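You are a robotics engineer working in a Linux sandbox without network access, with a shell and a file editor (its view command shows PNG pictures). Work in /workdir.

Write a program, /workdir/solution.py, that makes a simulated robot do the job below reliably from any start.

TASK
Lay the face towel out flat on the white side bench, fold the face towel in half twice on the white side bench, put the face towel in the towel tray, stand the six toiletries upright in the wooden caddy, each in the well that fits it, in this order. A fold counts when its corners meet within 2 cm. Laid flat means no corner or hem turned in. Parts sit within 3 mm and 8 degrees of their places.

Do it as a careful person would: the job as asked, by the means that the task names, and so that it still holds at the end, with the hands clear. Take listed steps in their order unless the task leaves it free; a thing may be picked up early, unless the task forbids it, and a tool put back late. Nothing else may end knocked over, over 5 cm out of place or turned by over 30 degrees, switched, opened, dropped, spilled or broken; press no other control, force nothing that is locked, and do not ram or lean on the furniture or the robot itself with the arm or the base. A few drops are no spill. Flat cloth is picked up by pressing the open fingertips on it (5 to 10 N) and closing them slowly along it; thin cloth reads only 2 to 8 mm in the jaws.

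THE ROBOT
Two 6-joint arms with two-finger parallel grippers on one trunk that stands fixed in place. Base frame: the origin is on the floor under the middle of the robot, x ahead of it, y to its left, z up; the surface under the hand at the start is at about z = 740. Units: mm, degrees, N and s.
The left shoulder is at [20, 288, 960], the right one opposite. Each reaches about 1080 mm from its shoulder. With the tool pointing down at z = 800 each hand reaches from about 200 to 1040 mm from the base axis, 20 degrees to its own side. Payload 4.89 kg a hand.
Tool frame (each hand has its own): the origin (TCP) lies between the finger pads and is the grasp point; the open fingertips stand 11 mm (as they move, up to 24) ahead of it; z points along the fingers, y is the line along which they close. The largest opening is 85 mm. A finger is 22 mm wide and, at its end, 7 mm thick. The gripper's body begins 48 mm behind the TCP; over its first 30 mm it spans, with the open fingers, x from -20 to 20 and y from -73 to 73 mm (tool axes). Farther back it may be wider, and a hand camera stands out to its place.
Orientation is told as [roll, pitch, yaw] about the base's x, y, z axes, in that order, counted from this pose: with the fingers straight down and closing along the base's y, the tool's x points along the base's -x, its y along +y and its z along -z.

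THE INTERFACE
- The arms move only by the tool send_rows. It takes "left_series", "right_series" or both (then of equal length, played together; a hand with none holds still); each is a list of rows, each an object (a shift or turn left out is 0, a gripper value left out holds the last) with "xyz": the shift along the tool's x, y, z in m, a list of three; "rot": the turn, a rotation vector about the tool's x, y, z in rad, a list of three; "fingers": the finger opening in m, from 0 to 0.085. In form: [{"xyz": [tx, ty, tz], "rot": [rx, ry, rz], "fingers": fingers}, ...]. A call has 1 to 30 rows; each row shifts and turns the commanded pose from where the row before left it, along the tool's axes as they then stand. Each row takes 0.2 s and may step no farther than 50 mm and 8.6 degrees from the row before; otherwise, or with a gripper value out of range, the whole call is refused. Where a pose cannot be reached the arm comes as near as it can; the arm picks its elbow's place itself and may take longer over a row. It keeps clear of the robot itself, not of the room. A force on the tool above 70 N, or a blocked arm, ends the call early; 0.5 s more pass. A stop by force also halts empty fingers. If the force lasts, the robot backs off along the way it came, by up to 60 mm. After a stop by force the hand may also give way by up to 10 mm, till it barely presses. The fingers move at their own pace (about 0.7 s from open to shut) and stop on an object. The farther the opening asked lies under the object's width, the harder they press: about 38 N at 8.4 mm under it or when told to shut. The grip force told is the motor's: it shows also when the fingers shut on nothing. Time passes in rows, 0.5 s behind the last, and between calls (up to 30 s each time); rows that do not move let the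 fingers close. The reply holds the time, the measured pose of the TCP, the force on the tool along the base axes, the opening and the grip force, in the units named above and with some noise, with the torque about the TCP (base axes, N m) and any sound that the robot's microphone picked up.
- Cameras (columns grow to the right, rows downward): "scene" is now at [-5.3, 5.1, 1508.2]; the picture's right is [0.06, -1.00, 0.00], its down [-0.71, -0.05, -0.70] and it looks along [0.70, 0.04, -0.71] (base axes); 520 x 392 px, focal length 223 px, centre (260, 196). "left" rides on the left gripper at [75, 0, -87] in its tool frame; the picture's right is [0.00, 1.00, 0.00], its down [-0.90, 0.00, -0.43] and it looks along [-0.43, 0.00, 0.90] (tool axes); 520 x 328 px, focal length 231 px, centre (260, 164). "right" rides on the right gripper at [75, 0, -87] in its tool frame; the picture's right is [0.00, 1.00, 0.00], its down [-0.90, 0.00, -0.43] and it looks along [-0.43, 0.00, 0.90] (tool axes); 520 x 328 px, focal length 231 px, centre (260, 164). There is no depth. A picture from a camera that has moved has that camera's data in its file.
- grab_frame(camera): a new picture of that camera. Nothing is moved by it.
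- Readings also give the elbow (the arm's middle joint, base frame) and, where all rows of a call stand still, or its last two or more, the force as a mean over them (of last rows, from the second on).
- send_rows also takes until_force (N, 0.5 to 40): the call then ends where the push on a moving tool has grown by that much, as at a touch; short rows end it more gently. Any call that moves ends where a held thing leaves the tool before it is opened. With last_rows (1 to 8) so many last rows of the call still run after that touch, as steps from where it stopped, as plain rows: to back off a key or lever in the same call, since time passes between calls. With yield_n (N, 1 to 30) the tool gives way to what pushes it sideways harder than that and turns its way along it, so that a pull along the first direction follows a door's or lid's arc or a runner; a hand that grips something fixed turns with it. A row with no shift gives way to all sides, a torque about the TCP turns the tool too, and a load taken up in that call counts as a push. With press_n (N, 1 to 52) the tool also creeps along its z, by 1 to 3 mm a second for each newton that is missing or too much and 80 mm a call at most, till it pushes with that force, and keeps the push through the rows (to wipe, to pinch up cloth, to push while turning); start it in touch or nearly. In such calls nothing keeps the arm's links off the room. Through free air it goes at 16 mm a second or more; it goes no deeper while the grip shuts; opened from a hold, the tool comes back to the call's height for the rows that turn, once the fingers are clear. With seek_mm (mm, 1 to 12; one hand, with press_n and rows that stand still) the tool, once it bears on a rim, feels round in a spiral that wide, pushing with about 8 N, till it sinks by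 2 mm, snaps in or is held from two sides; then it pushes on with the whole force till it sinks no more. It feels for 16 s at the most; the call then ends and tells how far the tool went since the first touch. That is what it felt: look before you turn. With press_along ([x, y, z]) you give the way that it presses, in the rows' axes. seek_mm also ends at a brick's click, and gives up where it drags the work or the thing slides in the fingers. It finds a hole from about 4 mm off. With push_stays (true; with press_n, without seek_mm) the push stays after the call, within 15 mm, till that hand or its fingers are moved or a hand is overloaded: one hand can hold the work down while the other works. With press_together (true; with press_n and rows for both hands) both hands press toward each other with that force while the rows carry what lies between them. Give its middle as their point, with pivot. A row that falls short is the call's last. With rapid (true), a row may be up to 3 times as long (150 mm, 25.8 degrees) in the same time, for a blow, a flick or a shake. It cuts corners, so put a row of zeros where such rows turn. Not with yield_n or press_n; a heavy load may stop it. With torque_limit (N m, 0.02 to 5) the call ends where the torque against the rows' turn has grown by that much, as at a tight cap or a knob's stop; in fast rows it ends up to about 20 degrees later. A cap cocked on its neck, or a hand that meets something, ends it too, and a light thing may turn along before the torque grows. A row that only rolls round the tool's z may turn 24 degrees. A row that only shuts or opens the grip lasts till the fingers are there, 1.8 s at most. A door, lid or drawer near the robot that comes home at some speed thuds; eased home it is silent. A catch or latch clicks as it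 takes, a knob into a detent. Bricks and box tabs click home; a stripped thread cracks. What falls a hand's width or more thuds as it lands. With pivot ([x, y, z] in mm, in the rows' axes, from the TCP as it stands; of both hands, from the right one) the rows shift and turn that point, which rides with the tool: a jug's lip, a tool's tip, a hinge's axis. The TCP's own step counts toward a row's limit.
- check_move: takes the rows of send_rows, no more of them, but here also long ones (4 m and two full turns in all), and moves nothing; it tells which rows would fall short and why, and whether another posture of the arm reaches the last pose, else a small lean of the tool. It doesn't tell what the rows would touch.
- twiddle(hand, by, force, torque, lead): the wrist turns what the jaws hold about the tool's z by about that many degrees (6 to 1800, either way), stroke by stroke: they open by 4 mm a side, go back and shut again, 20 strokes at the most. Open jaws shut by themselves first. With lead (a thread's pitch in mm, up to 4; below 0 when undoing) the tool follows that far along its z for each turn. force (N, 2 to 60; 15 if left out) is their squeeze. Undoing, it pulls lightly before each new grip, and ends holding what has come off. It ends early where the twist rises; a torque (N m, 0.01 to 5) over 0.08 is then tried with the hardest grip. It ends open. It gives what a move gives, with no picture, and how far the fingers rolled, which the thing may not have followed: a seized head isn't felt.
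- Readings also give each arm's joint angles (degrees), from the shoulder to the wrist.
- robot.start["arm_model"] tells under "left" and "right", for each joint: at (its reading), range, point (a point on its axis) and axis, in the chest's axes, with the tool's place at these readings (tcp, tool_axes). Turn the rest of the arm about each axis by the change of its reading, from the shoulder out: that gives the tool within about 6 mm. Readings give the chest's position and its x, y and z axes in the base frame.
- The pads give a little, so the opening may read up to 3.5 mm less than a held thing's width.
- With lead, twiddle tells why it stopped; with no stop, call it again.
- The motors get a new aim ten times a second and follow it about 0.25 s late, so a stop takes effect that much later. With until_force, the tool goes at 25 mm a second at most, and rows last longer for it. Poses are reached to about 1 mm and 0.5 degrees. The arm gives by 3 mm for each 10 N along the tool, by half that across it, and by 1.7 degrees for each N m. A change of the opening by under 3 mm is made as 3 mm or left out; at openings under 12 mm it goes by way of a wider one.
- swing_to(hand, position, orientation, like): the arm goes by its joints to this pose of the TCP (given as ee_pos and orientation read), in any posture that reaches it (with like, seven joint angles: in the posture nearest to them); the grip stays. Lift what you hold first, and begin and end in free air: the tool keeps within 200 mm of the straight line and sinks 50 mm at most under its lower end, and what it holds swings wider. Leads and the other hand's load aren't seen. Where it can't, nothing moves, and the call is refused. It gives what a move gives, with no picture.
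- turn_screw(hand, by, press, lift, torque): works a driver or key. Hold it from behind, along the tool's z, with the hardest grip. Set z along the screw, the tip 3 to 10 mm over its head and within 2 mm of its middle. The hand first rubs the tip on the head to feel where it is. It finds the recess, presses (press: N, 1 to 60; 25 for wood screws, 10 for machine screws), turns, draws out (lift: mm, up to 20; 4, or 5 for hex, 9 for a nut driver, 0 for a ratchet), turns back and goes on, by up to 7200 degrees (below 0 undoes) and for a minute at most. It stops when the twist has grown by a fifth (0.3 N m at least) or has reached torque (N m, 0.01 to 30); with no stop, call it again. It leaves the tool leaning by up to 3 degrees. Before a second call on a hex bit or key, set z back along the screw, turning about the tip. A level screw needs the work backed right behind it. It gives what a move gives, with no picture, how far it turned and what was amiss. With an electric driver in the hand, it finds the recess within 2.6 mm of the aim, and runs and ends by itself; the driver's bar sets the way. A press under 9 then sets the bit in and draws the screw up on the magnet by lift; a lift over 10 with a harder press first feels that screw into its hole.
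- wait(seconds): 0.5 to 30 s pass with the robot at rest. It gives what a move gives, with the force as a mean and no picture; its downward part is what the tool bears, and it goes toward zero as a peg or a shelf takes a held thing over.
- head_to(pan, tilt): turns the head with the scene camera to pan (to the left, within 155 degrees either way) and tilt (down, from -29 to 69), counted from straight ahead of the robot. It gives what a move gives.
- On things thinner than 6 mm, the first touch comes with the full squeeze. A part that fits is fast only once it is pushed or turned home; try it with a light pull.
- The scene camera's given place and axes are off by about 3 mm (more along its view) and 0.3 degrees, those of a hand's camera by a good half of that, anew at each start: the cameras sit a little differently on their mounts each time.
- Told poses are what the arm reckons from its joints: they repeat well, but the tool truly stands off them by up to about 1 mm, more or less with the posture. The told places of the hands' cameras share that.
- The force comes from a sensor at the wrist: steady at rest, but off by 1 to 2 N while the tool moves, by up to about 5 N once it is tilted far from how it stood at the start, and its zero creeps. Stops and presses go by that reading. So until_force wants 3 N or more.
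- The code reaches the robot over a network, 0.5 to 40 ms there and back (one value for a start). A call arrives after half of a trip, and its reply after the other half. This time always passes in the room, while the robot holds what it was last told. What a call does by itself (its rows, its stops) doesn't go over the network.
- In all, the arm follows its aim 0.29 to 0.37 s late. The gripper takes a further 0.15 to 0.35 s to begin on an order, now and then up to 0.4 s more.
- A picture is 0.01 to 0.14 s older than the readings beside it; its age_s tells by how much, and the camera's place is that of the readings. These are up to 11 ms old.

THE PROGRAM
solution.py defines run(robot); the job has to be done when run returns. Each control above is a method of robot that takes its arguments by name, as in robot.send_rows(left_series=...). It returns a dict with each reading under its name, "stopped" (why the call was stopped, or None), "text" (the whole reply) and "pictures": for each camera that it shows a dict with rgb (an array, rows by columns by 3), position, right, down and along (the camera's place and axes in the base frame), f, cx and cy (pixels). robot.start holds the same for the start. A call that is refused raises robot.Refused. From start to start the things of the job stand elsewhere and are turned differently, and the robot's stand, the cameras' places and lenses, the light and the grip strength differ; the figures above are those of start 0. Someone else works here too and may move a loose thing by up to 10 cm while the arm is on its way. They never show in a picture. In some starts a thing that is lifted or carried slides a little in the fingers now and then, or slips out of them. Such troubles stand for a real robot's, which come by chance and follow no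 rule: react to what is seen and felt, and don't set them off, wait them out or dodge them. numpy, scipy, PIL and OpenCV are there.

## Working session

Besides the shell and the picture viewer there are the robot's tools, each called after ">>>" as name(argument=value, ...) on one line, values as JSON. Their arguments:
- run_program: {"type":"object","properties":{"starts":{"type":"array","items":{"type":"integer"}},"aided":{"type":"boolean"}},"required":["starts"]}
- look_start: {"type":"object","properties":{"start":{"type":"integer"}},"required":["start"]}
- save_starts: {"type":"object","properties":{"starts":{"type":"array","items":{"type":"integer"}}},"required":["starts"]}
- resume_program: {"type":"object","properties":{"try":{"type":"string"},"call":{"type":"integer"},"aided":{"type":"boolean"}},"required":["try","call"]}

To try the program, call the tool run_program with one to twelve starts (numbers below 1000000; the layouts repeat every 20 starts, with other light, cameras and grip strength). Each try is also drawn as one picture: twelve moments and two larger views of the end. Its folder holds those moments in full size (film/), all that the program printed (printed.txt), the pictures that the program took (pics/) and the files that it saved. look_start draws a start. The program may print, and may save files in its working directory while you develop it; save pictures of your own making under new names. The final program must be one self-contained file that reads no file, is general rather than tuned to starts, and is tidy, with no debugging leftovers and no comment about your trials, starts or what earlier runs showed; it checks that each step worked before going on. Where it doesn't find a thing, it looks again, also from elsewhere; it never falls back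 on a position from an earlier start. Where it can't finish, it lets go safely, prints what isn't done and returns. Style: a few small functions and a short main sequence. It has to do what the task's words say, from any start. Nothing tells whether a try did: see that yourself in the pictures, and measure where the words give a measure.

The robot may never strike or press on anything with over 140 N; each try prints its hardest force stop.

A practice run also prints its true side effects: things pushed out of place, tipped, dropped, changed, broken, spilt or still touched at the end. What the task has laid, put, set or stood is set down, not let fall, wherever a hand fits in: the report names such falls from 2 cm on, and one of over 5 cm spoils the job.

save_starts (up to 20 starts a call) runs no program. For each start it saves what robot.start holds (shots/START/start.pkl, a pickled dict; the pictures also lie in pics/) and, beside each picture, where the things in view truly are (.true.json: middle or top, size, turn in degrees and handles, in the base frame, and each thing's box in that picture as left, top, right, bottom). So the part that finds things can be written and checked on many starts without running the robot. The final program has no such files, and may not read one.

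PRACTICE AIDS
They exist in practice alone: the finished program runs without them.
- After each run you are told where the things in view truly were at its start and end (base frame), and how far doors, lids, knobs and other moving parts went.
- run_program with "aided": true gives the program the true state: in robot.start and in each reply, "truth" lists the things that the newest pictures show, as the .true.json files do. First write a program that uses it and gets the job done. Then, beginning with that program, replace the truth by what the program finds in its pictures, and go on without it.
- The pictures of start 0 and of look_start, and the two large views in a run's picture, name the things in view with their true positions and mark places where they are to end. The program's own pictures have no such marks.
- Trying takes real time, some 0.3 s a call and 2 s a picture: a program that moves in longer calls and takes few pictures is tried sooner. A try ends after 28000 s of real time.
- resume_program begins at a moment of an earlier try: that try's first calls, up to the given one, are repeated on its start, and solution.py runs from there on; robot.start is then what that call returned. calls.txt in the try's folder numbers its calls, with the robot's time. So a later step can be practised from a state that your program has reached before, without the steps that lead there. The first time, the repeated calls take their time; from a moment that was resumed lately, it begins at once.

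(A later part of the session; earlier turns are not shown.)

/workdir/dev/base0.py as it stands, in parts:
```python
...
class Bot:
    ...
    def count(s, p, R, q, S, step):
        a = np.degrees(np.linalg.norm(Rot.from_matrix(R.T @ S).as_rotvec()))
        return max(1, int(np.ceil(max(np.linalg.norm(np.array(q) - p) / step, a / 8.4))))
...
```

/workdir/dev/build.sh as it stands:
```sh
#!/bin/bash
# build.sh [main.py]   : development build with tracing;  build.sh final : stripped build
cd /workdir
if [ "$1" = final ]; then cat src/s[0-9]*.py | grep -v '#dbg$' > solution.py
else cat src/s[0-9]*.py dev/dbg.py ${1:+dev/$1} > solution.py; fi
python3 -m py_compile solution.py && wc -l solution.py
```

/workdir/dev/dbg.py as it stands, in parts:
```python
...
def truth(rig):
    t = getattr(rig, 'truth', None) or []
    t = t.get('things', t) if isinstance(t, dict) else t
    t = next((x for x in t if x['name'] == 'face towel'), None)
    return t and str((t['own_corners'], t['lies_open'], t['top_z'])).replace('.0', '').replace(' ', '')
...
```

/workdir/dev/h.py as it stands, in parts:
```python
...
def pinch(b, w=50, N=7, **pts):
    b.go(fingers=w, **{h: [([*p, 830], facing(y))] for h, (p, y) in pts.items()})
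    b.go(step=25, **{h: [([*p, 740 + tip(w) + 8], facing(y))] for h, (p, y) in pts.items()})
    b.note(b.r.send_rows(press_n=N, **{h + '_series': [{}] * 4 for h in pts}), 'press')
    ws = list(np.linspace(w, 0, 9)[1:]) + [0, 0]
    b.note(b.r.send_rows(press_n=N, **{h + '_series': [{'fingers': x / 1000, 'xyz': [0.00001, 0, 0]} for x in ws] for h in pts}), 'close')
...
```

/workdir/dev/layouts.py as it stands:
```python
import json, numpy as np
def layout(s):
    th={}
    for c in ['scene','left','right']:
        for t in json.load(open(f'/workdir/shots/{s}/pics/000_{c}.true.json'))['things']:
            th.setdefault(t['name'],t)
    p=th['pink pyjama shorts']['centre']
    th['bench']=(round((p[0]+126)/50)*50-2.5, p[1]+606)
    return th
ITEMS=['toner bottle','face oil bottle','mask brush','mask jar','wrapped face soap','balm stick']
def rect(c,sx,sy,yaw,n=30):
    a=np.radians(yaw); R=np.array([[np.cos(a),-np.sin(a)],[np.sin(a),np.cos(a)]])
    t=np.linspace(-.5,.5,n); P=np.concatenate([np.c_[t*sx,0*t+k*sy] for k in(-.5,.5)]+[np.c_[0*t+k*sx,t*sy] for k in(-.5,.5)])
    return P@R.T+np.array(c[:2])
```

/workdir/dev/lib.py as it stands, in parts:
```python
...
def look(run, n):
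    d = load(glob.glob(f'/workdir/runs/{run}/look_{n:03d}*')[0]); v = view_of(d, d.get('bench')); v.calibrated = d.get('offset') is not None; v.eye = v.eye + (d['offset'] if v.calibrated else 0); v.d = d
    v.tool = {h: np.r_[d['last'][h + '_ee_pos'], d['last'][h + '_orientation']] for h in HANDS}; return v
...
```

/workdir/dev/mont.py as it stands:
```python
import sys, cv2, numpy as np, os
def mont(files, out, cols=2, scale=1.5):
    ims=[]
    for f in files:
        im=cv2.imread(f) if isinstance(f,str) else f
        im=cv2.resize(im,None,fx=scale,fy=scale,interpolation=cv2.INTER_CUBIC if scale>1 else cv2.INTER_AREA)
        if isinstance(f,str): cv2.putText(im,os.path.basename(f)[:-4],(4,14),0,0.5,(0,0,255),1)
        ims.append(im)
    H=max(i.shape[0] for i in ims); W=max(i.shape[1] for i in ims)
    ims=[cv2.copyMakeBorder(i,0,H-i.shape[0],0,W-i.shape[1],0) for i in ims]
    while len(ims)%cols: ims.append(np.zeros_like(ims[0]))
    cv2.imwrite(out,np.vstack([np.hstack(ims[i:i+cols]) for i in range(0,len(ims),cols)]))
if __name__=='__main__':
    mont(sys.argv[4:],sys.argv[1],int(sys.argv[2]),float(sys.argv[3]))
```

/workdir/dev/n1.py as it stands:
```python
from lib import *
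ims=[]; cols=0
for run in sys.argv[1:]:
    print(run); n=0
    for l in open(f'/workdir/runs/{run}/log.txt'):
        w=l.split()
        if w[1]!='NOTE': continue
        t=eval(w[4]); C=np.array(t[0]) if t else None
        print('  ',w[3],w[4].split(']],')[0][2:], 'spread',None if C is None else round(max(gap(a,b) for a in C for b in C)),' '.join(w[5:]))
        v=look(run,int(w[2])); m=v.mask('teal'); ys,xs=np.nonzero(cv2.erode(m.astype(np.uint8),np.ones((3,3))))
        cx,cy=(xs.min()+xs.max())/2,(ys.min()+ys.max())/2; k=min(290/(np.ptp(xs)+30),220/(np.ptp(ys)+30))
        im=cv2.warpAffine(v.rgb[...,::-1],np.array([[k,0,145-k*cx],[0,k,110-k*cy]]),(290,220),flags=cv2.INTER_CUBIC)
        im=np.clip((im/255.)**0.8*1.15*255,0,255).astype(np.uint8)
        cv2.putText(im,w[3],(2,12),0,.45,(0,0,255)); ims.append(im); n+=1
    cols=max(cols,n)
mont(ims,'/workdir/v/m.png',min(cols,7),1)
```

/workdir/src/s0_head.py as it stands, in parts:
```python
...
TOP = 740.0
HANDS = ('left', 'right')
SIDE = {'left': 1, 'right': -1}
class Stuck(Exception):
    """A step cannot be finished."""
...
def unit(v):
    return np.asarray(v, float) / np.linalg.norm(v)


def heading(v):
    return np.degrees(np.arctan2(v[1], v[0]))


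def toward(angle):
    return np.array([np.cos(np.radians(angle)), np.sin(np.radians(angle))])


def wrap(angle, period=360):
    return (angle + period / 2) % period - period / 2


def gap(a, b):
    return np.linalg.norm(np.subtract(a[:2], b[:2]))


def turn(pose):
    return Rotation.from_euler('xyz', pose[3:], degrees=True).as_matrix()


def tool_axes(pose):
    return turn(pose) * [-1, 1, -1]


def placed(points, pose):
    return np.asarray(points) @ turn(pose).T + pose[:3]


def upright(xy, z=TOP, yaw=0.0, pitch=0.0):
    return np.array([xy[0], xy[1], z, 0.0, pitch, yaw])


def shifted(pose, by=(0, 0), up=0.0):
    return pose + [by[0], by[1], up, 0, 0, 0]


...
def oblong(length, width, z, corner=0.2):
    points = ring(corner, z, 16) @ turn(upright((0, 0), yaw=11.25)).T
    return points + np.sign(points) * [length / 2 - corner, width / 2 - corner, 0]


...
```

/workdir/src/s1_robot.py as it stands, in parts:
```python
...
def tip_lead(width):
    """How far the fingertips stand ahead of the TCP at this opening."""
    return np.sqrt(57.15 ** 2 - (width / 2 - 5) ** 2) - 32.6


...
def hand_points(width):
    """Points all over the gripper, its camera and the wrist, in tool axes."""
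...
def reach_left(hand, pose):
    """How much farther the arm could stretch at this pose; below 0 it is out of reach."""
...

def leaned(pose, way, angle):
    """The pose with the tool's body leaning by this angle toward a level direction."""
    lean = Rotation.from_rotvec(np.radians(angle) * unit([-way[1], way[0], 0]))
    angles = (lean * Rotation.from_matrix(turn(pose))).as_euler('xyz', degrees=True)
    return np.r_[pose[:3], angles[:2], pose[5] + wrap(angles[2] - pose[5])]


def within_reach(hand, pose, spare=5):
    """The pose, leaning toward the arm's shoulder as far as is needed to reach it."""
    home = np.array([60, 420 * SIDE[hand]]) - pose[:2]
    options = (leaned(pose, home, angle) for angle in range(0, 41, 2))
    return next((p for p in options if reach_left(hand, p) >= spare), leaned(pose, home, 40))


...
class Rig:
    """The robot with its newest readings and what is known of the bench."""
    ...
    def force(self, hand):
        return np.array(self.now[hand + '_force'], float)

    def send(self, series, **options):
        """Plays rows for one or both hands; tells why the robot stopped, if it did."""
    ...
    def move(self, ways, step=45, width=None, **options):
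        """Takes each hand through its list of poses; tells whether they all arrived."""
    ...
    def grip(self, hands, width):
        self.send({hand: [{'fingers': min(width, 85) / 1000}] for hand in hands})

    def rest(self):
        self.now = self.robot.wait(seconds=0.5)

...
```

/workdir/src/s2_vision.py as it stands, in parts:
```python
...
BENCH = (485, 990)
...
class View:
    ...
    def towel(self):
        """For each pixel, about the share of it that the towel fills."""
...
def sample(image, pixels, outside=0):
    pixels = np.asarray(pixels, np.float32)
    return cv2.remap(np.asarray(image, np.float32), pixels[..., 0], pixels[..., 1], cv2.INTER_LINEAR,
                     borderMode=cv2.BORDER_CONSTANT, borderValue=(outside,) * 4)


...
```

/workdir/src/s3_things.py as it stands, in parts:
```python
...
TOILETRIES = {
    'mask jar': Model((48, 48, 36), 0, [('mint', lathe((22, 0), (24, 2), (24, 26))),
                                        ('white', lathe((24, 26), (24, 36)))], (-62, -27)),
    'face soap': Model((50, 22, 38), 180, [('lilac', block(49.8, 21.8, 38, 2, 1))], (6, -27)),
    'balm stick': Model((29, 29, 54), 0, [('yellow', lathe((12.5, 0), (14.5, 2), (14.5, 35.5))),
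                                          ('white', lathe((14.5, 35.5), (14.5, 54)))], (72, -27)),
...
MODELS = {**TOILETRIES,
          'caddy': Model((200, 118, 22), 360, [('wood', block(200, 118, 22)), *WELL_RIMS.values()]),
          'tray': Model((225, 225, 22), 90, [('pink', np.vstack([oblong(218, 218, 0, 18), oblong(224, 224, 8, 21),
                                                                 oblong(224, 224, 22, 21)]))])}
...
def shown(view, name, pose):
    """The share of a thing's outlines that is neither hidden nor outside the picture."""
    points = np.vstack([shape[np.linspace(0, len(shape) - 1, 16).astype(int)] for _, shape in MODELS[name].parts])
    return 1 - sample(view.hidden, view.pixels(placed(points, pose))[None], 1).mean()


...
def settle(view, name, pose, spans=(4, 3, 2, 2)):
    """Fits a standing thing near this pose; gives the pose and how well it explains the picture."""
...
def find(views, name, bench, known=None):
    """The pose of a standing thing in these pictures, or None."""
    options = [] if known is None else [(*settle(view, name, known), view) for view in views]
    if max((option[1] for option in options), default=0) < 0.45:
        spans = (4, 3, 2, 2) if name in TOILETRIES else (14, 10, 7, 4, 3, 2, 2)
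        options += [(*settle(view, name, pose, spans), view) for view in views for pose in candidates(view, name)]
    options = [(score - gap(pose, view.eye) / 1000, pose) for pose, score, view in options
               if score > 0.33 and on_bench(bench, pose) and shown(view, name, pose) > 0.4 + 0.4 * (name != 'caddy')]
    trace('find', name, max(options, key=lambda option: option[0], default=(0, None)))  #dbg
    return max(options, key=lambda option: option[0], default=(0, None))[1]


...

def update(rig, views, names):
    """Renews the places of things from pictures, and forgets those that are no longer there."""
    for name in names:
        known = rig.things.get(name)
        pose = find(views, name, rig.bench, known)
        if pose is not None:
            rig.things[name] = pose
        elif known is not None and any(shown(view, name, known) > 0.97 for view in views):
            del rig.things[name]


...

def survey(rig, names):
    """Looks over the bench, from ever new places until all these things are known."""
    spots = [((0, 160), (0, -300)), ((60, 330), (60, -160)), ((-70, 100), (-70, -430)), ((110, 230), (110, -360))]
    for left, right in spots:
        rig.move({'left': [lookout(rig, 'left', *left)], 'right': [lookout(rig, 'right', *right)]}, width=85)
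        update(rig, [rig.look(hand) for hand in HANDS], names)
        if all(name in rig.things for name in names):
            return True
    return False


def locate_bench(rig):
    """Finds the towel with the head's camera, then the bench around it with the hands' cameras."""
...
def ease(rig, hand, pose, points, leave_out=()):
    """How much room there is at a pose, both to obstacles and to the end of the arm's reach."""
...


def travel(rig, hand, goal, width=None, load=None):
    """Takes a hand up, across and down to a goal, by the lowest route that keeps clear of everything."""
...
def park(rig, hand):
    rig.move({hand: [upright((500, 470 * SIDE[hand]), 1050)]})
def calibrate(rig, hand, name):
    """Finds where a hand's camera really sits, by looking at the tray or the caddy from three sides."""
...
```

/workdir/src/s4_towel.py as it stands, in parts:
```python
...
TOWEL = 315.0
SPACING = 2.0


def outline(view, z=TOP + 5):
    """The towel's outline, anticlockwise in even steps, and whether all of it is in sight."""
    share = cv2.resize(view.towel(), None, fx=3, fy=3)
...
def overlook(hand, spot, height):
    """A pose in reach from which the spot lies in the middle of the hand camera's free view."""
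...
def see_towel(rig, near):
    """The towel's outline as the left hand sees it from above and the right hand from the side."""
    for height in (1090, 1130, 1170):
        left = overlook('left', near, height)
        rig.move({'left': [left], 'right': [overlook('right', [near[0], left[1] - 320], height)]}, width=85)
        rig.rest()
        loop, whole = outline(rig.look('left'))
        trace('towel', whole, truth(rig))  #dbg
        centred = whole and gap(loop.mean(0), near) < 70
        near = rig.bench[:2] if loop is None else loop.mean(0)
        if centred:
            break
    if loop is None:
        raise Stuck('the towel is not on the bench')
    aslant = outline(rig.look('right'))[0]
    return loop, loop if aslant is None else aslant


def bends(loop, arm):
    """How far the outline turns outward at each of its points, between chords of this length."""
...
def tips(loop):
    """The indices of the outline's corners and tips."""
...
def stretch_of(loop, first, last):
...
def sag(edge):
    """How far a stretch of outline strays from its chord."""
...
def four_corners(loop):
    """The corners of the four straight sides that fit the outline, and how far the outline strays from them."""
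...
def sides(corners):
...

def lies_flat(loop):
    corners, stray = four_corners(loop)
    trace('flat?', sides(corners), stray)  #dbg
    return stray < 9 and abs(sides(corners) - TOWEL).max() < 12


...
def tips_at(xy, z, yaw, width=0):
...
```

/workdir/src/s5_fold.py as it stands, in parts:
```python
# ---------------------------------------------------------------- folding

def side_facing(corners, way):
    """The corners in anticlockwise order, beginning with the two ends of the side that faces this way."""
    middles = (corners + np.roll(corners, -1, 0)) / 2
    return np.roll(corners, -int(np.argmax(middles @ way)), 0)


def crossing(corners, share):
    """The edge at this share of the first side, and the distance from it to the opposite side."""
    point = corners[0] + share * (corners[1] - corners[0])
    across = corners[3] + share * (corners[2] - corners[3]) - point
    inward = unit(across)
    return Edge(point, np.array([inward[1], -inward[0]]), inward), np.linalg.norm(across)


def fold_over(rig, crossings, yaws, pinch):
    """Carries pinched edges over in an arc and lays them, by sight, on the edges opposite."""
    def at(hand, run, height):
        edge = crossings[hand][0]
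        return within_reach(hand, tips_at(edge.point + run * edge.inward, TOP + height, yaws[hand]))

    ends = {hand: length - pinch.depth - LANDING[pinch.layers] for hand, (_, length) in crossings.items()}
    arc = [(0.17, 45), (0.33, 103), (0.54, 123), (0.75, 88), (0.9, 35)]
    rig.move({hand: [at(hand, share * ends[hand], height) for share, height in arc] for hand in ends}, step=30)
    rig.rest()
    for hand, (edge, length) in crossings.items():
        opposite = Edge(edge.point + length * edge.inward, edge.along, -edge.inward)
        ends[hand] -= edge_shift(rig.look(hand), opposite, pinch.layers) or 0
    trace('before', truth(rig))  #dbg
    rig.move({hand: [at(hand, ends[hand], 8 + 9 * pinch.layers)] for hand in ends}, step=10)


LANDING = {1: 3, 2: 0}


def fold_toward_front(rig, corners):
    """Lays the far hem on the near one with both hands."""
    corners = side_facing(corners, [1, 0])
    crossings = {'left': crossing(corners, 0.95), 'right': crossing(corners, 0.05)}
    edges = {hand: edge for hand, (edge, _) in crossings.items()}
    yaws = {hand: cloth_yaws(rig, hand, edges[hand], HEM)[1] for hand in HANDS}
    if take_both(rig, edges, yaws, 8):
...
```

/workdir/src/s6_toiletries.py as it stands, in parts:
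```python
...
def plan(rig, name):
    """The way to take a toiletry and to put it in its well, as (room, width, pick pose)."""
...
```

>>> resume_program(try="016_start19", call=123, aided=true)

```text
start 19: the program ran to its end; ended at 238 s after 34 calls; force stops 0; side effects: none; picture: runs/017_start19/film.png
truly, at the start (base frame, mm): face towel middle [765.0, 71.0, 765.0], its own corners [[869.0, 120.0, 744.0], [766.0, 39.0, 743.0], [812.0, 10.0, 749.0], [678.0, 178.0, 770.0]], 23% lying open; white side bench top [747.0, 40.0, 740.0], turned 90.0 degrees; towel tray top [777.0, 300.0, 744.0], turned -85.0 degrees; wooden caddy middle [828.0, -260.0, 751.0], turned -90.0 degrees; toner bottle middle [782.0, -404.0, 782.0], turned 18.0 degrees; face oil bottle middle [663.0, -301.0, 777.0], turned -178.0 degrees; mask brush middle [933.0, -290.0, 779.0], turned -51.0 degrees; mask jar middle [571.0, -351.0, 758.0], turned -107.0 degrees; wrapped face soap middle [714.0, -168.0, 759.0], turned -97.0 degrees; balm stick middle [564.0, -221.0, 767.0], turned -25.0 degrees; towel tray middle [777.0, 300.0, 751.0], turned -85.0 degrees; pink pyjama shorts middle [621.0, -566.0, 781.0], its own corners (two of the hem, then the upper outer ends) [[577.0, -551.0, 745.0], [585.0, -662.0, 746.0], [698.0, -666.0, 745.0], [721.0, -537.0, 747.0]], the middle of its top edge [649.0, -632.0, 745.0], 17% lying open; washing basket middle [625.0, -586.0, 780.0], turned -90.0 degrees
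truly, at the end (base frame, mm): face towel middle [621.0, 202.0, 757.0], its own corners [[543.0, 132.0, 756.0], [556.0, 125.0, 753.0], [544.0, 117.0, 747.0], [545.0, 140.0, 762.0]], 26% lying open; white side bench top [747.0, 40.0, 740.0], turned 90.0 degrees; towel tray top [617.0, 208.0, 744.0], turned -90.0 degrees; wooden caddy middle [828.0, -260.0, 751.0], turned -90.0 degrees; toner bottle middle [782.0, -404.0, 782.0], turned 18.0 degrees; face oil bottle middle [663.0, -301.0, 777.0], turned -178.0 degrees; mask brush middle [933.0, -290.0, 779.0], turned -51.0 degrees; mask jar middle [571.0, -351.0, 758.0], turned -107.0 degrees; wrapped face soap middle [714.0, -168.0, 759.0], turned -97.0 degrees; balm stick middle [564.0, -221.0, 767.0], turned -25.0 degrees; towel tray middle [617.0, 208.0, 751.0], turned -90.0 degrees; light switch rocker middle [985.0, 350.0, 1143.0], turned to 7.0 degrees (shut -7.0, open 7.0)
truly, parts that move: light switch rocker turns from -7 (shut) to 7 (open) degrees: 7 at the start, 7 to 7 on the way, 7 at the end
```

```bash
cd /workdir/dev && python3 n1.py 017_start19
```

```text
017_start19
   start [530,-100,752],[541,-107,749],[528,-108,743],[534,-94,759 spread 15 [645,-12.4,1090,-0.20,10.1,-0.30] 85.1
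   pinched [529,-98,752],[541,-106,749],[528,-106,743],[535,-93,759 spread 15 [604,9.5,774,-9.5,-0.50,2.5] 11.5
   raised [532,-36,752],[544,-44,749],[531,-44,743],[536,-31,759 spread 15 [604,59.3,811,0.40,0.60,2.1] 11.5
   over [531,93,777],[544,84,777],[531,75,768],[533,100,780 spread 25 [618,174,809,0.00,0.00,2.0] 11.5
   there [542,137,756],[554,130,753],[542,122,747],[544,145,762 spread 23 [616,244,786,-0.10,0.00,2.0] 11.5
   free [543,132,756],[556,125,753],[544,117,747],[545,140,762 spread 23 [616,268,903,-0.30,0.00,2.3] 60.5
   end [543,132,756],[556,125,753],[544,117,747],[545,140,762 spread 23 [657,207,1090,0.10,9.7,0.10] 85.1
```

View /workdir/v/m.png

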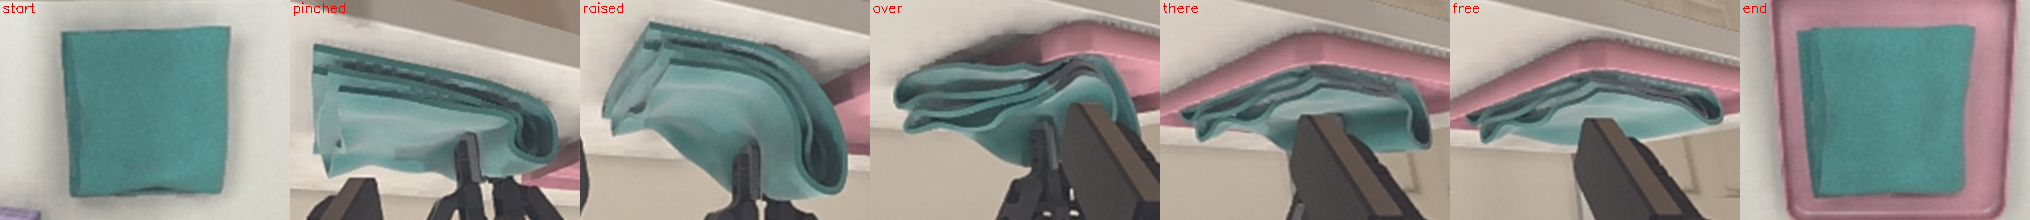

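```bash
cd /workdir/dev && cat t5.py; cat > t11.py <<'E'
from lib import *
TRUE = {'toner bottle': 'toner bottle', 'face oil bottle': 'face oil', 'mask brush': 'mask brush', 'mask jar': 'mask jar', 'wrapped face soap': 'face soap', 'balm stick': 'balm stick', 'wooden caddy': 'caddy', 'towel tray': 'tray'}
class R: pass
def rig_of(s):
    L=layout(s); r=R(); r.bench=upright(L['bench']); r.things={v:upright(L[k].get('centre') or L[k]['top'],yaw=L[k]['yaw']) for k,v in TRUE.items() if k in L}; r.L=L; return r
if __name__=='__main__':
  for s in range(20):
    r=rig_of(s); b=r.bench[:2]; out=[]
    near=-999; far=-999
    for n,p in r.things.items():
        if n=='tray': continue
        P=placed(oblong(*MODELS[n].size[:2],0,1),p)[:,:2]-b; P=np.linspace(P,np.roll(P,1,0),20).reshape(-1,2); d=P[:,0]+242.5
        if n=='caddy': cad=P[d<380,1].max() if (d<380).any() else -999
        elif (d<230).any(): near=max(near,P[:,1].max())
        else: far=max(far,P[:,1].max())
    t=r.things['tray']
    print(s,b,'tray',t[:2]-b,round(wrap(t[5],90)),'near items %.0f far %.0f caddy %.0f'%(near,far,cad),'reach',round(reach_left('left',tips_at(b+[367-242,144],760,-90))))
E
python3 t11.py; python3 - <<'E'
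import os; os.chdir('/workdir/dev')
from lib import *
ims=[look('016_start12',n).rgb[...,::-1] for n in (3,7,8,9)]
mont(ims,'/workdir/v/m.png',4,0.8)
v=look('016_start12',9); k=v.d['things']['tray']; print(settle(v,'tray',k), shown(v,'tray',k))
v=look('016_start12',3); print(settle(v,'tray',k), shown(v,'tray',k))
E
```

```text
from lib import *
from c6 import TN
class R: pass
for s in range(20):
    L=layout(s); rig=R(); rig.bench=upright(L['bench']); rig.things={n:upright(L[t].get('centre',L[t].get('top')),740,L[t]['yaw']) for n,t in TN.items()}
    t0=time.time(); r,p=free_place(rig); print(s,round(r),p.round(),'free left',round(L['bench'][1]+495-rig.things['tray'][1]-112),end=' | ')
0 [797.5  40. ] tray [ 15.5 296. ] 0 near items -219 far -365 caddy -90 reach 23
1 [697.5 -60. ] tray [ 65.5 299. ] 4 near items -234 far -999 caddy -105 reach 85
2 [747.5 140. ] tray [ 30.5 315. ] -3 near items -202 far -354 caddy -193 reach 94
3 [747.5  40. ] tray [-32.5 277. ] -3 near items -181 far -999 caddy -259 reach 72
4 [747.5 -10. ] tray [ 83.5 304. ] 1 near items -168 far -363 caddy -102 reach 56
5 [797.5  90. ] tray [ 54.5 337. ] -5 near items -262 far -404 caddy -154 reach 35
6 [747.5  40. ] tray [-24.5 333. ] 12 near items -234 far -999 caddy -270 reach 72
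7 [697.5 -60. ] tray [-27.5 338. ] 12 near items -186 far -433 caddy -169 reach 85
8 [797.5  90. ] tray [-79.5 273. ] 4 near items -190 far -999 caddy -195 reach 35
9 [747.5  40. ] tray [-85.5 274. ] 0 near items -196 far -999 caddy -243 reach 72
10 [847.5 -60. ] tray [ -5.5 330. ] 2 near items -177 far -159 caddy -347 reach -56
11 [747.5 -10. ] tray [-20.5 337. ] 10 near items -187 far -999 caddy -109 reach 56
12 [797.5  90. ] tray [ 49.5 291. ] 3 near items -212 far -372 caddy -219 reach 35
13 [747.5  40. ] tray [-22.5 313. ] -19 near items -200 far -247 caddy -169 reach 72
14 [797.5  40. ] tray [ 18.5 326. ] 1 near items -194 far -999 caddy -149 reach 23
15 [747.5  40. ] tray [ 28.5 329. ] -7 near items -186 far -999 caddy -245 reach 72
16 [747.5 -60. ] tray [-34.5 297. ] 17 near items -204 far -999 caddy -175 reach 38
17 [797.5  90. ] tray [ 16.5 304. ] 26 near items -203 far -359 caddy -142 reach 35
18 [747.5  40. ] tray [ -6.5 295. ] -17 near items -199 far -383 caddy -134 reach 72
19 [747.5  40. ] tray [ 29.5 260. ] 5 near items -182 far -315 caddy -200 reach 72
(array([845.1, 382.4, 740. ,   0. ,   0. ,   2.9]), np.float64(0.9675906797997037)) 0.75
(array([844.9, 383. , 740. ,   0. ,   0. ,   2.8]), np.float64(0.9801387190818787)) 0.75
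```

View /workdir/v/m.png

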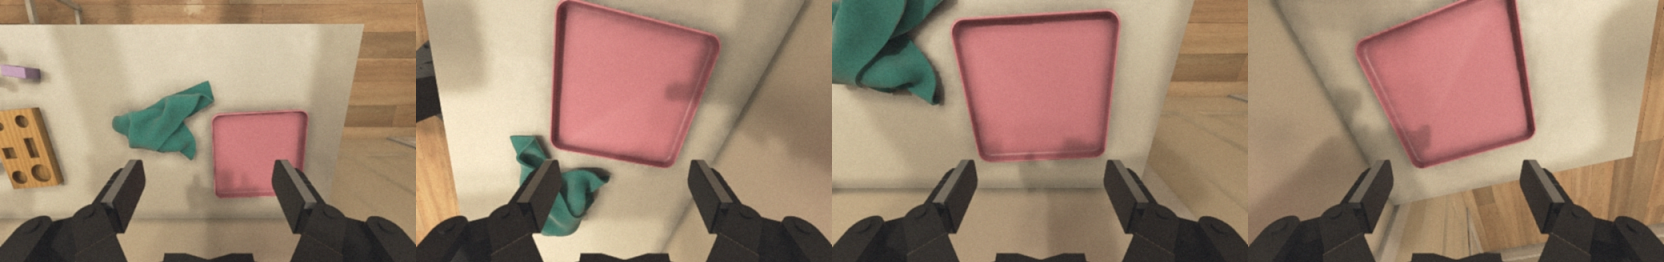

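```bash
cd /workdir && cp -r src src_016 && python3 - <<'E'
def sub(p, pairs):
    s=open(p).read()
    for a,b in pairs:
        assert s.count(a)==1,(p,a,s.count(a)); s=s.replace(a,b)
    open(p,'w').write(s)
sub('src/s1_robot.py',[('''def leaned(pose, way, angle):
    """The pose with the tool's body leaning by this angle toward a level direction."""
    lean = Rotation.from_rotvec(np.radians(angle) * unit([-way[1], way[0], 0]))
    angles = (lean * Rotation.from_matrix(turn(pose))).as_euler('xyz', degrees=True)
''','''def leaned(pose, lean):
    """The pose with the tool's body leaning along a level vector, by its length in degrees."""
    tilt = Rotation.from_rotvec(np.radians([-lean[1], lean[0], 0]))
    angles = (tilt * Rotation.from_matrix(turn(pose))).as_euler('xyz', degrees=True)
'''),('''def within_reach(hand, pose, spare=5):''','''def within_reach(hand, pose, spare=5, most=40):'''),
('''    home = np.array([60, 420 * SIDE[hand]]) - pose[:2]
    options = (leaned(pose, home, angle) for angle in range(0, 41, 2))
    return next((p for p in options if reach_left(hand, p) >= spare), leaned(pose, home, 40))
''','''    home = unit([60, 420 * SIDE[hand]] - pose[:2])
    options = (leaned(pose, angle * home) for angle in range(most))
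    return next((p for p in options if reach_left(hand, p) >= spare), leaned(pose, most * home))


def tips_at(hand, xy, z, yaw, lean=(0, 0), width=0, most=40):
    """The pose that has the middle between the fingertips at this place."""
    pose = within_reach(hand, leaned(upright(xy, z, yaw), lean), most=most)
    pose[:3] -= tool_axes(pose)[:, 2] * tip_lead(width)
    return pose
''')])
sub('src/s3_things.py',[("0.4 + 0.4 * (name != 'caddy')","0.4 + 0.4 * (name in TOILETRIES)"),
('''def update(rig, views, names):
    """Renews the places of things from pictures, and forgets those that are no longer there."""''','''def update(rig, views, names, forget=True):
    """Renews the places of things from pictures, and forgets those that are no longer there."""'''),
("elif known is not None and any(","elif forget and known is not None and any(")])
s=open('src/s4_towel.py').read()
head=s[:s.index('def lies_flat')]
head=head.replace('''    aslant = outline(rig.look('right'))[0]
    return loop, loop if aslant is None else aslant
''','''    beside = rig.look('right')
    update(rig, [above, beside], MODELS, forget=False)
    aslant = outline(beside)[0]
    return Sight(loop, loop if aslant is None else aslant, *four_corners(loop))
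''').replace("        loop, whole = outline(rig.look('left'))\n","        above = rig.look('left')\n        loop, whole = outline(above)\n").replace('''SPACING = 2.0
''','''SPACING = 2.0

# The outline from above and from the side, the four straight sides that fit it, and how far it strays from them.
Sight = namedtuple('Sight', 'loop aslant corners stray')
''')
open('src/s4_towel.py','w').write(head+'''def side_facing(corners, way):
    """The corners in anticlockwise order, beginning with the two ends of the side that faces this way."""
    middles = (corners + np.roll(corners, -1, 0)) / 2
    return np.roll(corners, -int(np.argmax(middles @ way)), 0)


def stage_of(rig, sight):
    """1 if the towel lies flat, 2 if folded once, 3 if folded twice, 4 if that is in the tray, else 0."""
    lengths, half = sides(side_facing(sight.corners, [1, 0])), TOWEL / 2
    tray = rig.things['tray']
    inside = abs((sight.loop - tray[:2]) @ turn(tray)[:2, :2]).max(1) < MODELS['tray'].size[0] / 2 - 4
    trace('shape', lengths, sight.stray, inside.mean())  #dbg
    if sight.stray < 9 and not inside.any():
        for stage, (across, deep) in enumerate([(TOWEL, TOWEL), (TOWEL + 5, half), (half + 2, half + 2)], 1):
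            if abs(lengths - [across, deep, across, deep]).max() < 12:
                return stage
    return 4 if inside.all() and sight.stray < 12 and abs(lengths - half - 4).max() < 16 else 0


# ---------------------------------------------------------------- handling cloth

# point: on the cloth's edge; along: the way the edge runs toward the other hand; inward: into the cloth.
Edge = namedtuple('Edge', 'point along inward')
# opening of the jaws; depth: how far inside the edge the inner finger presses, and with what force;
# tilt: the lean that brings the outer finger down to the bench; least: what the jaws read with all layers in them.
Pinch = namedtuple('Pinch', 'layers opening depth force tilt least')
HEM, DOUBLE, STACK = Pinch(1, 44, 32, 6, 3, 1.5), Pinch(2, 48, 38, 6, 6, 6), Pinch(4, 62, 50, 9, 9, 10)
TOP_LAYER = Pinch(1, 36, 62, 5, 0, 1.5)


def crossing(corners, share):
    """The edge at this share of the first side, and the distance from it to the opposite side."""
    point = corners[0] + share * (corners[1] - corners[0])
    across = corners[3] + share * (corners[2] - corners[3]) - point
    inward = unit(across)
    return Edge(point, np.array([inward[1], -inward[0]]), inward), np.linalg.norm(across)


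def pinch_pose(hand, edge, yaw, pinch, z=TOP + 3):
    middle = edge.point + edge.inward * (pinch.depth - pinch.opening / 2)
    return tips_at(hand, middle, z, yaw, -pinch.tilt * edge.inward, pinch.opening, pinch.tilt)


def cloth_yaw(rig, hand, edge, pinch, later=lambda yaw: []):
    """The tool's yaw with the most room to pinch an edge and to reach later poses, as (room, yaw)."""
    points = hand_points(pinch.opening)
    return max((min(15, *(ease(rig, hand, pose, points) for pose in [pinch_pose(hand, edge, yaw, pinch), *later(yaw)]))
                - abs(yaw + 45) / 100, yaw) for yaw in wrap(heading(edge.along) + np.array([0, 180])))


def holds(rig, hand, pinch):
    return pinch.least < rig.width(hand) < 30


def edge_shift(view, edge, layers):
    """How far inside its expected place the towel's edge is seen, or None."""
    across = np.arange(-30, 25, 0.5)
    spots = edge.point + across[:, None] * edge.inward + np.arange(-8, 9, 2)[:, None, None] * edge.along
    pixels = view.pixels(np.dstack([spots, np.full(spots.shape[:2], TOP + 5.5 * layers)]))
    begins = np.argmax(sample(view.towel(), pixels) > 0.5, axis=1)
    clear = sample(view.hidden, pixels, 1)[np.arange(len(begins)), begins - 5] == 0
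    found = across[begins[(begins > 5) & clear]]
    trace('edge', len(found), len(found) and np.median(found))  #dbg
    return np.median(found) if len(found) > 3 else None


def pinch_edge(rig, hand, edge, yaw, pinch, thickness):
    """Presses one finger on the cloth and sweeps the edge against it with the other."""
    pose = pinch_pose(hand, edge, yaw, pinch, TOP + thickness)
    if not travel(rig, hand, shifted(pose, up=70 - thickness), pinch.opening):
        return False
    rig.rest()
    shift = edge_shift(rig.look(hand), edge, pinch.layers)
    if shift is None or not rig.move({hand: [shifted(pose, shift * edge.inward, up) for up in (15, 0)]}, step=20):
        return False
    sweep = np.sign(tool_axes(pose)[:2, 1] @ edge.inward) * (pinch.opening - 4 * pinch.layers) / 14000
    closing = [{'fingers': width / 1000, 'xyz': [0, sweep, 0]}
               for width in np.linspace(pinch.opening, 4 * pinch.layers, 8)[1:]]
    rig.send({hand: [{}] * (4 + thickness // 4) + closing
              + [{'fingers': 0, 'xyz': [0.001, 0, 0]}, {'xyz': [-0.001, 0, 0]}, {}]}, press_n=pinch.force)
    trace('pinched', hand, rig.width(hand), rig.pose(hand), rig.force(hand), rig.now['stopped'])  #dbg
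    return holds(rig, hand, pinch)


def pinch_both(rig, edges, yaws, pinch, thickness):
    """Pinches the nearer edge, leans that hand out of the way, and pinches the other."""
    first, second = sorted(HANDS, key=lambda hand: edges[hand].point[0])
    rig.move({hand: [tips_at(hand, edges[hand].point + [0, 230 * SIDE[hand]], 910, yaws[hand])] for hand in HANDS})
    if not pinch_edge(rig, first, edges[first], yaws[first], pinch, thickness):
        return False
    if gap(edges[first].point, edges[second].point) < 260:
        away = unit(unit(edges[first].point - edges[second].point) + [0, 0.5 * SIDE[first]])
        rig.move({first: [leaned(shifted(rig.pose(first), 10 * away, 5), 25 * away)]})
    return pinch_edge(rig, second, edges[second], yaws[second], pinch, thickness)


def let_go(rig, hands, onward, opening=50):
    """Pins the cloth with the trailing finger and opens the leading one, so that the edge unrolls forward."""
    series = {}
    for hand in hands:
        widths = np.linspace(min(rig.width(hand), opening), opening, 6)
        step = np.r_[onward, 0] @ tool_axes(rig.pose(hand)) * (widths[1] - widths[0]) / 2000
        series[hand] = [{}] * 3 + [{'fingers': width / 1000, 'xyz': step.tolist()} for width in widths[1:]] + [{}] * 2
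    rig.send(series, press_n=3)
    rig.move({hand: [shifted(rig.pose(hand), up=up) for up in (25, 120)] for hand in hands}, step=25)


# ---------------------------------------------------------------- the tray

def see_tray(rig):
    for _ in range(2):
        rig.move({'left': [overlook('left', rig.things['tray'], 990)]}, width=85)
        rig.rest()
        pose = find([rig.look('left')], 'tray', rig.bench, rig.things['tray'])
        if pose is not None:
            rig.things['tray'] = pose
            return pose
        survey(rig, ['tray'], forget=False)
    raise Stuck('the tray is not to be found')


def slide_tray(rig, goal):
    """Slides the tray along the bench by its near rim until it is seen at the goal."""
    def rim(pose, yaw):
        return tips_at('left', pose[:2] - 110.5 * toward(yaw), TOP + 12, yaw - 90)

    for _ in range(4):
        tray = see_tray(rig)
        yaw, twist = wrap(tray[5], 90), wrap(goal[5] - tray[5], 90)
        trace('tray', tray, goal)  #dbg
        if gap(tray, goal) < 8 and abs(twist) < 3:
            return
        start = rim(tray, yaw)
        if travel(rig, 'left', shifted(start, up=25), 22) and rig.move({'left': [start]}, step=5, until_force=6):
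            rig.grip(['left'], 0)
            if rig.width('left') > 1 and rig.move({'left': [rim(goal, yaw + twist)]}, step=15):
                rig.things['tray'] = goal
            rig.grip(['left'], 16)
        rig.move({'left': [shifted(rig.pose('left'), up=80)]})
    raise Stuck('the tray does not slide')


def far_corner(rig):
    """Where the tray is least in the way."""
    return upright(placed([BENCH[0] / 2 - 125, BENCH[1] / 2 - 102, 0], rig.bench), yaw=rig.bench[5])


# ---------------------------------------------------------------- laying it flat

def free_place(rig):
    """The middle of the clearest place at the bench's front for the flat towel and the hands around it."""
    middles = np.linspace(-250, 300, 276)
    rooms = 30 - abs(middles) / 100
    for name, pose in rig.things.items():
        rim = placed(oblong(*MODELS[name].size[:2], 0, 1), pose)
        rim = (np.linspace(rim, np.roll(rim, 1, 0), 30).reshape(-1, 3) - rig.bench[:3]) @ turn(rig.bench)
        aside = abs(rim[:, 1] - middles[:, None]) - TOWEL / 2 - (55 if name in TOILETRIES else 25)
        rooms = np.minimum(rooms, np.maximum(aside, rim[:, 0] + BENCH[0] / 2 - TOWEL - 60).min(1))
    trace('place', rooms.max(), middles[rooms.argmax()])  #dbg
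    return placed([(TOWEL - BENCH[0]) / 2 + 15, middles[rooms.argmax()], 0], rig.bench)[:2]


def edge_at(loop, index, way):
    """The edge that leaves a tip of the outline forward (1) or backward (-1)."""
    along = unit(loop[(index + 20 * way) % len(loop)] - loop[(index + 2 * way) % len(loop)])
    return Edge(loop[(index + 7 * way) % len(loop)], along, way * np.array([-along[1], along[0]]))


def tip_pairs(loop, aslant):
    """Pairs of tips to lift the towel by, with their promise: low, sharp ones with a hem between rank first."""
    fine, coarse = bends(loop, 8), bends(loop, 24)
    worth = {}
    for k in tips(loop):
        parallax = np.linalg.norm(aslant - loop[k], axis=1).min()
        worth[k] = min(fine[k] / 55, 1) * min(coarse[k] / 85, 1) / (1 + (parallax / 20) ** 2)
    for first, last in itertools.permutations(worth, 2):
        between, length = stretch_of(loop, first, last), gap(loop[first], loop[last])
        if len(between) < len(loop) / 2 and 140 < length < TOWEL + 20:
            hem = np.exp(-(sag(between) / 25) ** 2 - ((length - TOWEL) / 40) ** 2)
            promise = (worth[first] + worth[last]) * (1 + 2 * hem) - between[:, 0].mean() / 1000
            yield promise, (edge_at(loop, first, 1), edge_at(loop, last, -1))


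def near_pair(sight):
    """The two ends of the outline's near side."""
    corners = side_facing(sight.corners, [-1, 0])
    share = 20 / sides(corners)[0]
    left, right = crossing(corners, share)[0], crossing(corners, 1 - share)[0]
    return left, right._replace(along=-right.along)


def straightening(edges, hand):
    """The turn of a hand that brings its edge in line with the other hand, and both across the bench."""
    chord = heading(edges['right'].point - edges['left'].point)
    return wrap(-90 - chord) + wrap(chord + 90 - 90 * SIDE[hand] - heading(edges[hand].along))


def plan_lift(rig, pair, pinch, place):
    """Shares two edges between the hands and chooses their yaws, as (room, edges, yaws)."""
    options = []
    ends = {hand: place + [TOWEL / 2 - 28, (TOWEL / 2 - 15) * SIDE[hand]] for hand in HANDS}
    for edges in (dict(zip(HANDS, pair)), dict(zip(HANDS, pair[::-1]))):
        rooms, yaws = zip(*(cloth_yaw(rig, hand, edges[hand], pinch, lambda yaw: [
            tips_at(hand, ends[hand], TOP + 10, yaw + straightening(edges, hand))]) for hand in HANDS))
        across = unit(edges['left'].point - edges['right'].point)[1]
        if across > -0.6:
            options.append((min(rooms), across, edges, dict(zip(HANDS, yaws))))
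    room, _, edges, yaws = max(options, key=lambda option: option[0] + 5 * option[1])
    trace('pair', room, edges['left'].point, edges['right'].point, yaws)  #dbg
    return room, edges, yaws


def hang_out(rig, edges, yaws, place):
    """Lifts the towel, turns it to hang across the bench and pulls its top edge straight."""
    start = {hand: rig.pose(hand) for hand in HANDS}
    chord = start['left'][:2] - start['right'][:2]
    middle, half = start['right'][:2] + chord / 2, np.linalg.norm(chord) / 2
    ways = {hand: [shifted(start[hand], up=60)] for hand in HANDS}
    for hand, share in itertools.product(HANDS, (0.25, 0.5, 0.75, 1)):
        spoke = toward(heading(chord) + share * wrap(90 - heading(chord)))
        xy = middle + share * (place - [60, 0] - middle) + SIDE[hand] * (half - 4) * spoke
        ways[hand].append(np.r_[xy, np.interp(share, (0, 0.5, 1), (830, 1040, 1095)), (1 - share) * start[hand][3:5],
                                yaws[hand] + share * straightening(edges, hand)])
    if rig.move(ways) and all(holds(rig, hand, HEM) for hand in HANDS):
        rig.rest()
        rig.move({hand: [shifted(ways[hand][-1], [0, (TOWEL / 2 - half + 4) * SIDE[hand]])] for hand in HANDS},
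                 step=5, until_force=4)
        trace('stretched', gap(rig.pose('left'), rig.pose('right')), rig.force('left'), rig.force('right'), rig.width('left'), rig.width('right'))  #dbg


def draw_over_edge(rig, place):
    """Lowers the hanging towel in front of the bench and draws it up over the edge to its place."""
    front, end = rig.bench[0] - BENCH[0] / 2, place[0] + TOWEL / 2 - 28
    half = gap(rig.pose('left'), rig.pose('right')) / 2 - 2
    path = [(front - 55, 1060), (front - 55, 790), (front + 145, 772), (end - 15, 770), (end, TOP + 10)]
    rig.move({hand: [tips_at(hand, (x, place[1] + half * SIDE[hand]), z, rig.pose(hand)[5]) for x, z in path]
              for hand in HANDS})


def spread(rig, sight, tries, folded):
    """Hangs the towel out by two tips, or by its top layer if it is folded, and lays it down again."""
    place = free_place(rig)
    plans = [(promise, *plan_lift(rig, pair, HEM, place)) for promise, pair in tip_pairs(sight.loop, sight.aslant)]
    plans = sorted((plan for plan in plans if plan[1] > -3), key=lambda plan: -plan[0] - min(plan[1] - 5, 0) / 5)
    if folded or not plans:
        pinch, (edges, yaws) = TOP_LAYER, plan_lift(rig, near_pair(sight), TOP_LAYER, place)[1:]
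    else:
        pinch, (edges, yaws) = HEM, plans[tries // 2 % len(plans)][2:]
    taken = pinch_both(rig, edges, yaws, pinch, 20)
    if taken:
        hang_out(rig, edges, yaws, place)
        draw_over_edge(rig, place)
    let_go(rig, HANDS, [1, 0])
    return taken


''')
open('src/s5_fold.py','w').write('''# ---------------------------------------------------------------- folding

LANDING = {1: 0, 2: 0}


def fold_over(rig, crossings, yaws, pinch):
    """Carries pinched edges over in an arc, lays them by sight on the edges opposite and slips out."""
    def at(hand, run, height, lean):
        edge = crossings[hand][0]
        return tips_at(hand, edge.point + run * edge.inward, TOP + height, yaws[hand], lean * edge.inward)

    ends = {hand: length - pinch.depth - LANDING[pinch.layers] for hand, (_, length) in crossings.items()}
    arc = [(0.17, 45, 0), (0.33, 103, 10), (0.54, 123, 25), (0.75, 88, 38), (0.9, 45, 45)]
    rig.move({hand: [at(hand, share * ends[hand], *rest) for share, *rest in arc] for hand in ends}, step=30)
    rig.rest()
    for hand, (edge, length) in crossings.items():
        opposite = Edge(edge.point + length * edge.inward, edge.along, -edge.inward)
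        ends[hand] -= edge_shift(rig.look(hand), opposite, pinch.layers) or 0
    low = 11 + 9 * pinch.layers
    rig.move({hand: [at(hand, ends[hand], low, 45)] for hand in ends}, step=10)
    rig.look('scene'); trace('before', truth(rig), {h: at(h, ends[h], low, 45)[:3] + 24 * tool_axes(rig.pose(h))[:, 2] for h in ends}, [rig.width(h) for h in ends])  #dbg
    rig.grip(ends, 14 + 5 * pinch.layers)
    rig.move({hand: [at(hand, ends[hand] + pinch.depth + 15, low, 45)] for hand in ends}, step=8)
    rig.move({hand: [at(hand, ends[hand] + pinch.depth + 30, 140, 20)] for hand in ends})


def fold_toward_front(rig, corners):
    """Lays the far hem on the near one with both hands."""
    corners = side_facing(corners, [1, 0])
    crossings = {'left': crossing(corners, 0.95), 'right': crossing(corners, 0.05)}
    edges = {hand: edge for hand, (edge, _) in crossings.items()}
    yaws = {hand: cloth_yaw(rig, hand, edges[hand], HEM)[1] for hand in HANDS}
    if pinch_both(rig, edges, yaws, HEM, 8):
        fold_over(rig, crossings, yaws, HEM)
    else:
        let_go(rig, HANDS, -edges['left'].inward)


def fold_toward_left(rig, corners):
    """Lays the strip's right end on its left end."""
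    edge, length = crossing(side_facing(corners, [0, -1]), 0.48)
    yaw = cloth_yaw(rig, 'left', edge, DOUBLE)[1]
    park(rig, 'right')
    if pinch_edge(rig, 'left', edge, yaw, DOUBLE, 12):
        fold_over(rig, {'left': (edge, length)}, {'left': yaw}, DOUBLE)
    else:
        let_go(rig, ['left'], -edge.inward)


def draw_into_tray(rig, corners):
    """Sets the tray behind the folded towel and draws the towel in, flat, by its far crease."""
    edge, length = crossing(side_facing(corners, [1, 0]), 0.5)
    onward = -edge.inward
    park(rig, 'right')
    behind = edge.point + 150 * onward
    slide_tray(rig, upright((min(behind[0], far_corner(rig)[0]), behind[1]), yaw=heading(onward)))
    yaw = cloth_yaw(rig, 'left', edge, STACK)[1]
    if pinch_edge(rig, 'left', edge, yaw, STACK, 24):
        start = edge.point - (STACK.depth - 5) * onward
        end = rig.things['tray'][:2] + (length / 2 - STACK.depth + 8) * onward
        way = [(start + 10 * onward, 25), (start + 50 * onward, 50), (end - 70 * onward, 45), (end - 15 * onward, 35), (end, 20)]
        rig.move({'left': [tips_at('left', xy, TOP + z, yaw) for xy, z in way]}, step=15)
    let_go(rig, ['left'], onward, 60)


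def put_towel_away(rig):
    """Goes through the towel's steps; each look decides whether to go on, to try again or to begin anew."""
    home, near = rig.things['tray'], rig.bench[:2]
    slide_tray(rig, far_corner(rig))
    done = misses = 0
    for _ in range(24):
        sight = see_towel(rig, near)
        stage, near = stage_of(rig, sight), sight.loop.mean(0)
        spoiled = done > 0 and stage not in (done, done + 1)
        done = stage if stage <= done + 1 else 0
        trace('stage', stage, done)  #dbg
        if done == 4:
            return slide_tray(rig, home)
        if spoiled and done == 0: trace('SPOILED'); return  #dbg
        if done == 0:
            misses = 0 if spread(rig, sight, misses, spoiled) else misses + 1
        else:
            (fold_toward_front, fold_toward_left, draw_into_tray)[done - 1](rig, sight.corners)
    raise Stuck('the towel is not folded in the tray')


''')
sub('src/s3_things.py',[("def survey(rig, names):","def survey(rig, names, forget=True):"),("update(rig, [rig.look(hand) for hand in HANDS], names)","update(rig, [rig.look(hand) for hand in HANDS], names, forget)")])
E
cat > dev/m_fold.py <<'E'
def run(robot):
    rig = Rig(robot)
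    locate_bench(rig)
    survey(rig, list(MODELS))
    calibrate(rig, 'left', 'tray'); calibrate(rig, 'right', 'caddy')
    try:
        put_towel_away(rig)
    except Stuck as e:
        print(e)
E
dev/build.sh m_fold.py; cd dev; cat > t5.py <<'E'
from t11 import *
def trace(*a): print(*[round(x) if not isinstance(x,str) else '' for x in a],end='')
import lib; lib.trace=trace
for s in range(20):
    rig=rig_of(s); rig.things['tray']=far_corner(rig); print(s,':',end=''); p=free_place(rig); print(' |',end=' ')
E
python3 t5.py
```

```text
1269 solution.py
0 : 2 96 | 1 : 10 88 | 2 : 30 40 | 3 : 29 62 | 4 : 8 90 | 5 : 29 58 | 6 : 30 10 | 7 : 29 56 | 8 : 29 52 | 9 : 30 48 | 10 : 23 74 | 11 : 12 86 | 12 : 30 32 | 13 : 30 44 | 14 : 29 64 | 15 : 29 56 | 16 : 29 56 | 17 : 23 74 | 18 : 24 74 | 19 : 29 60 | 
```

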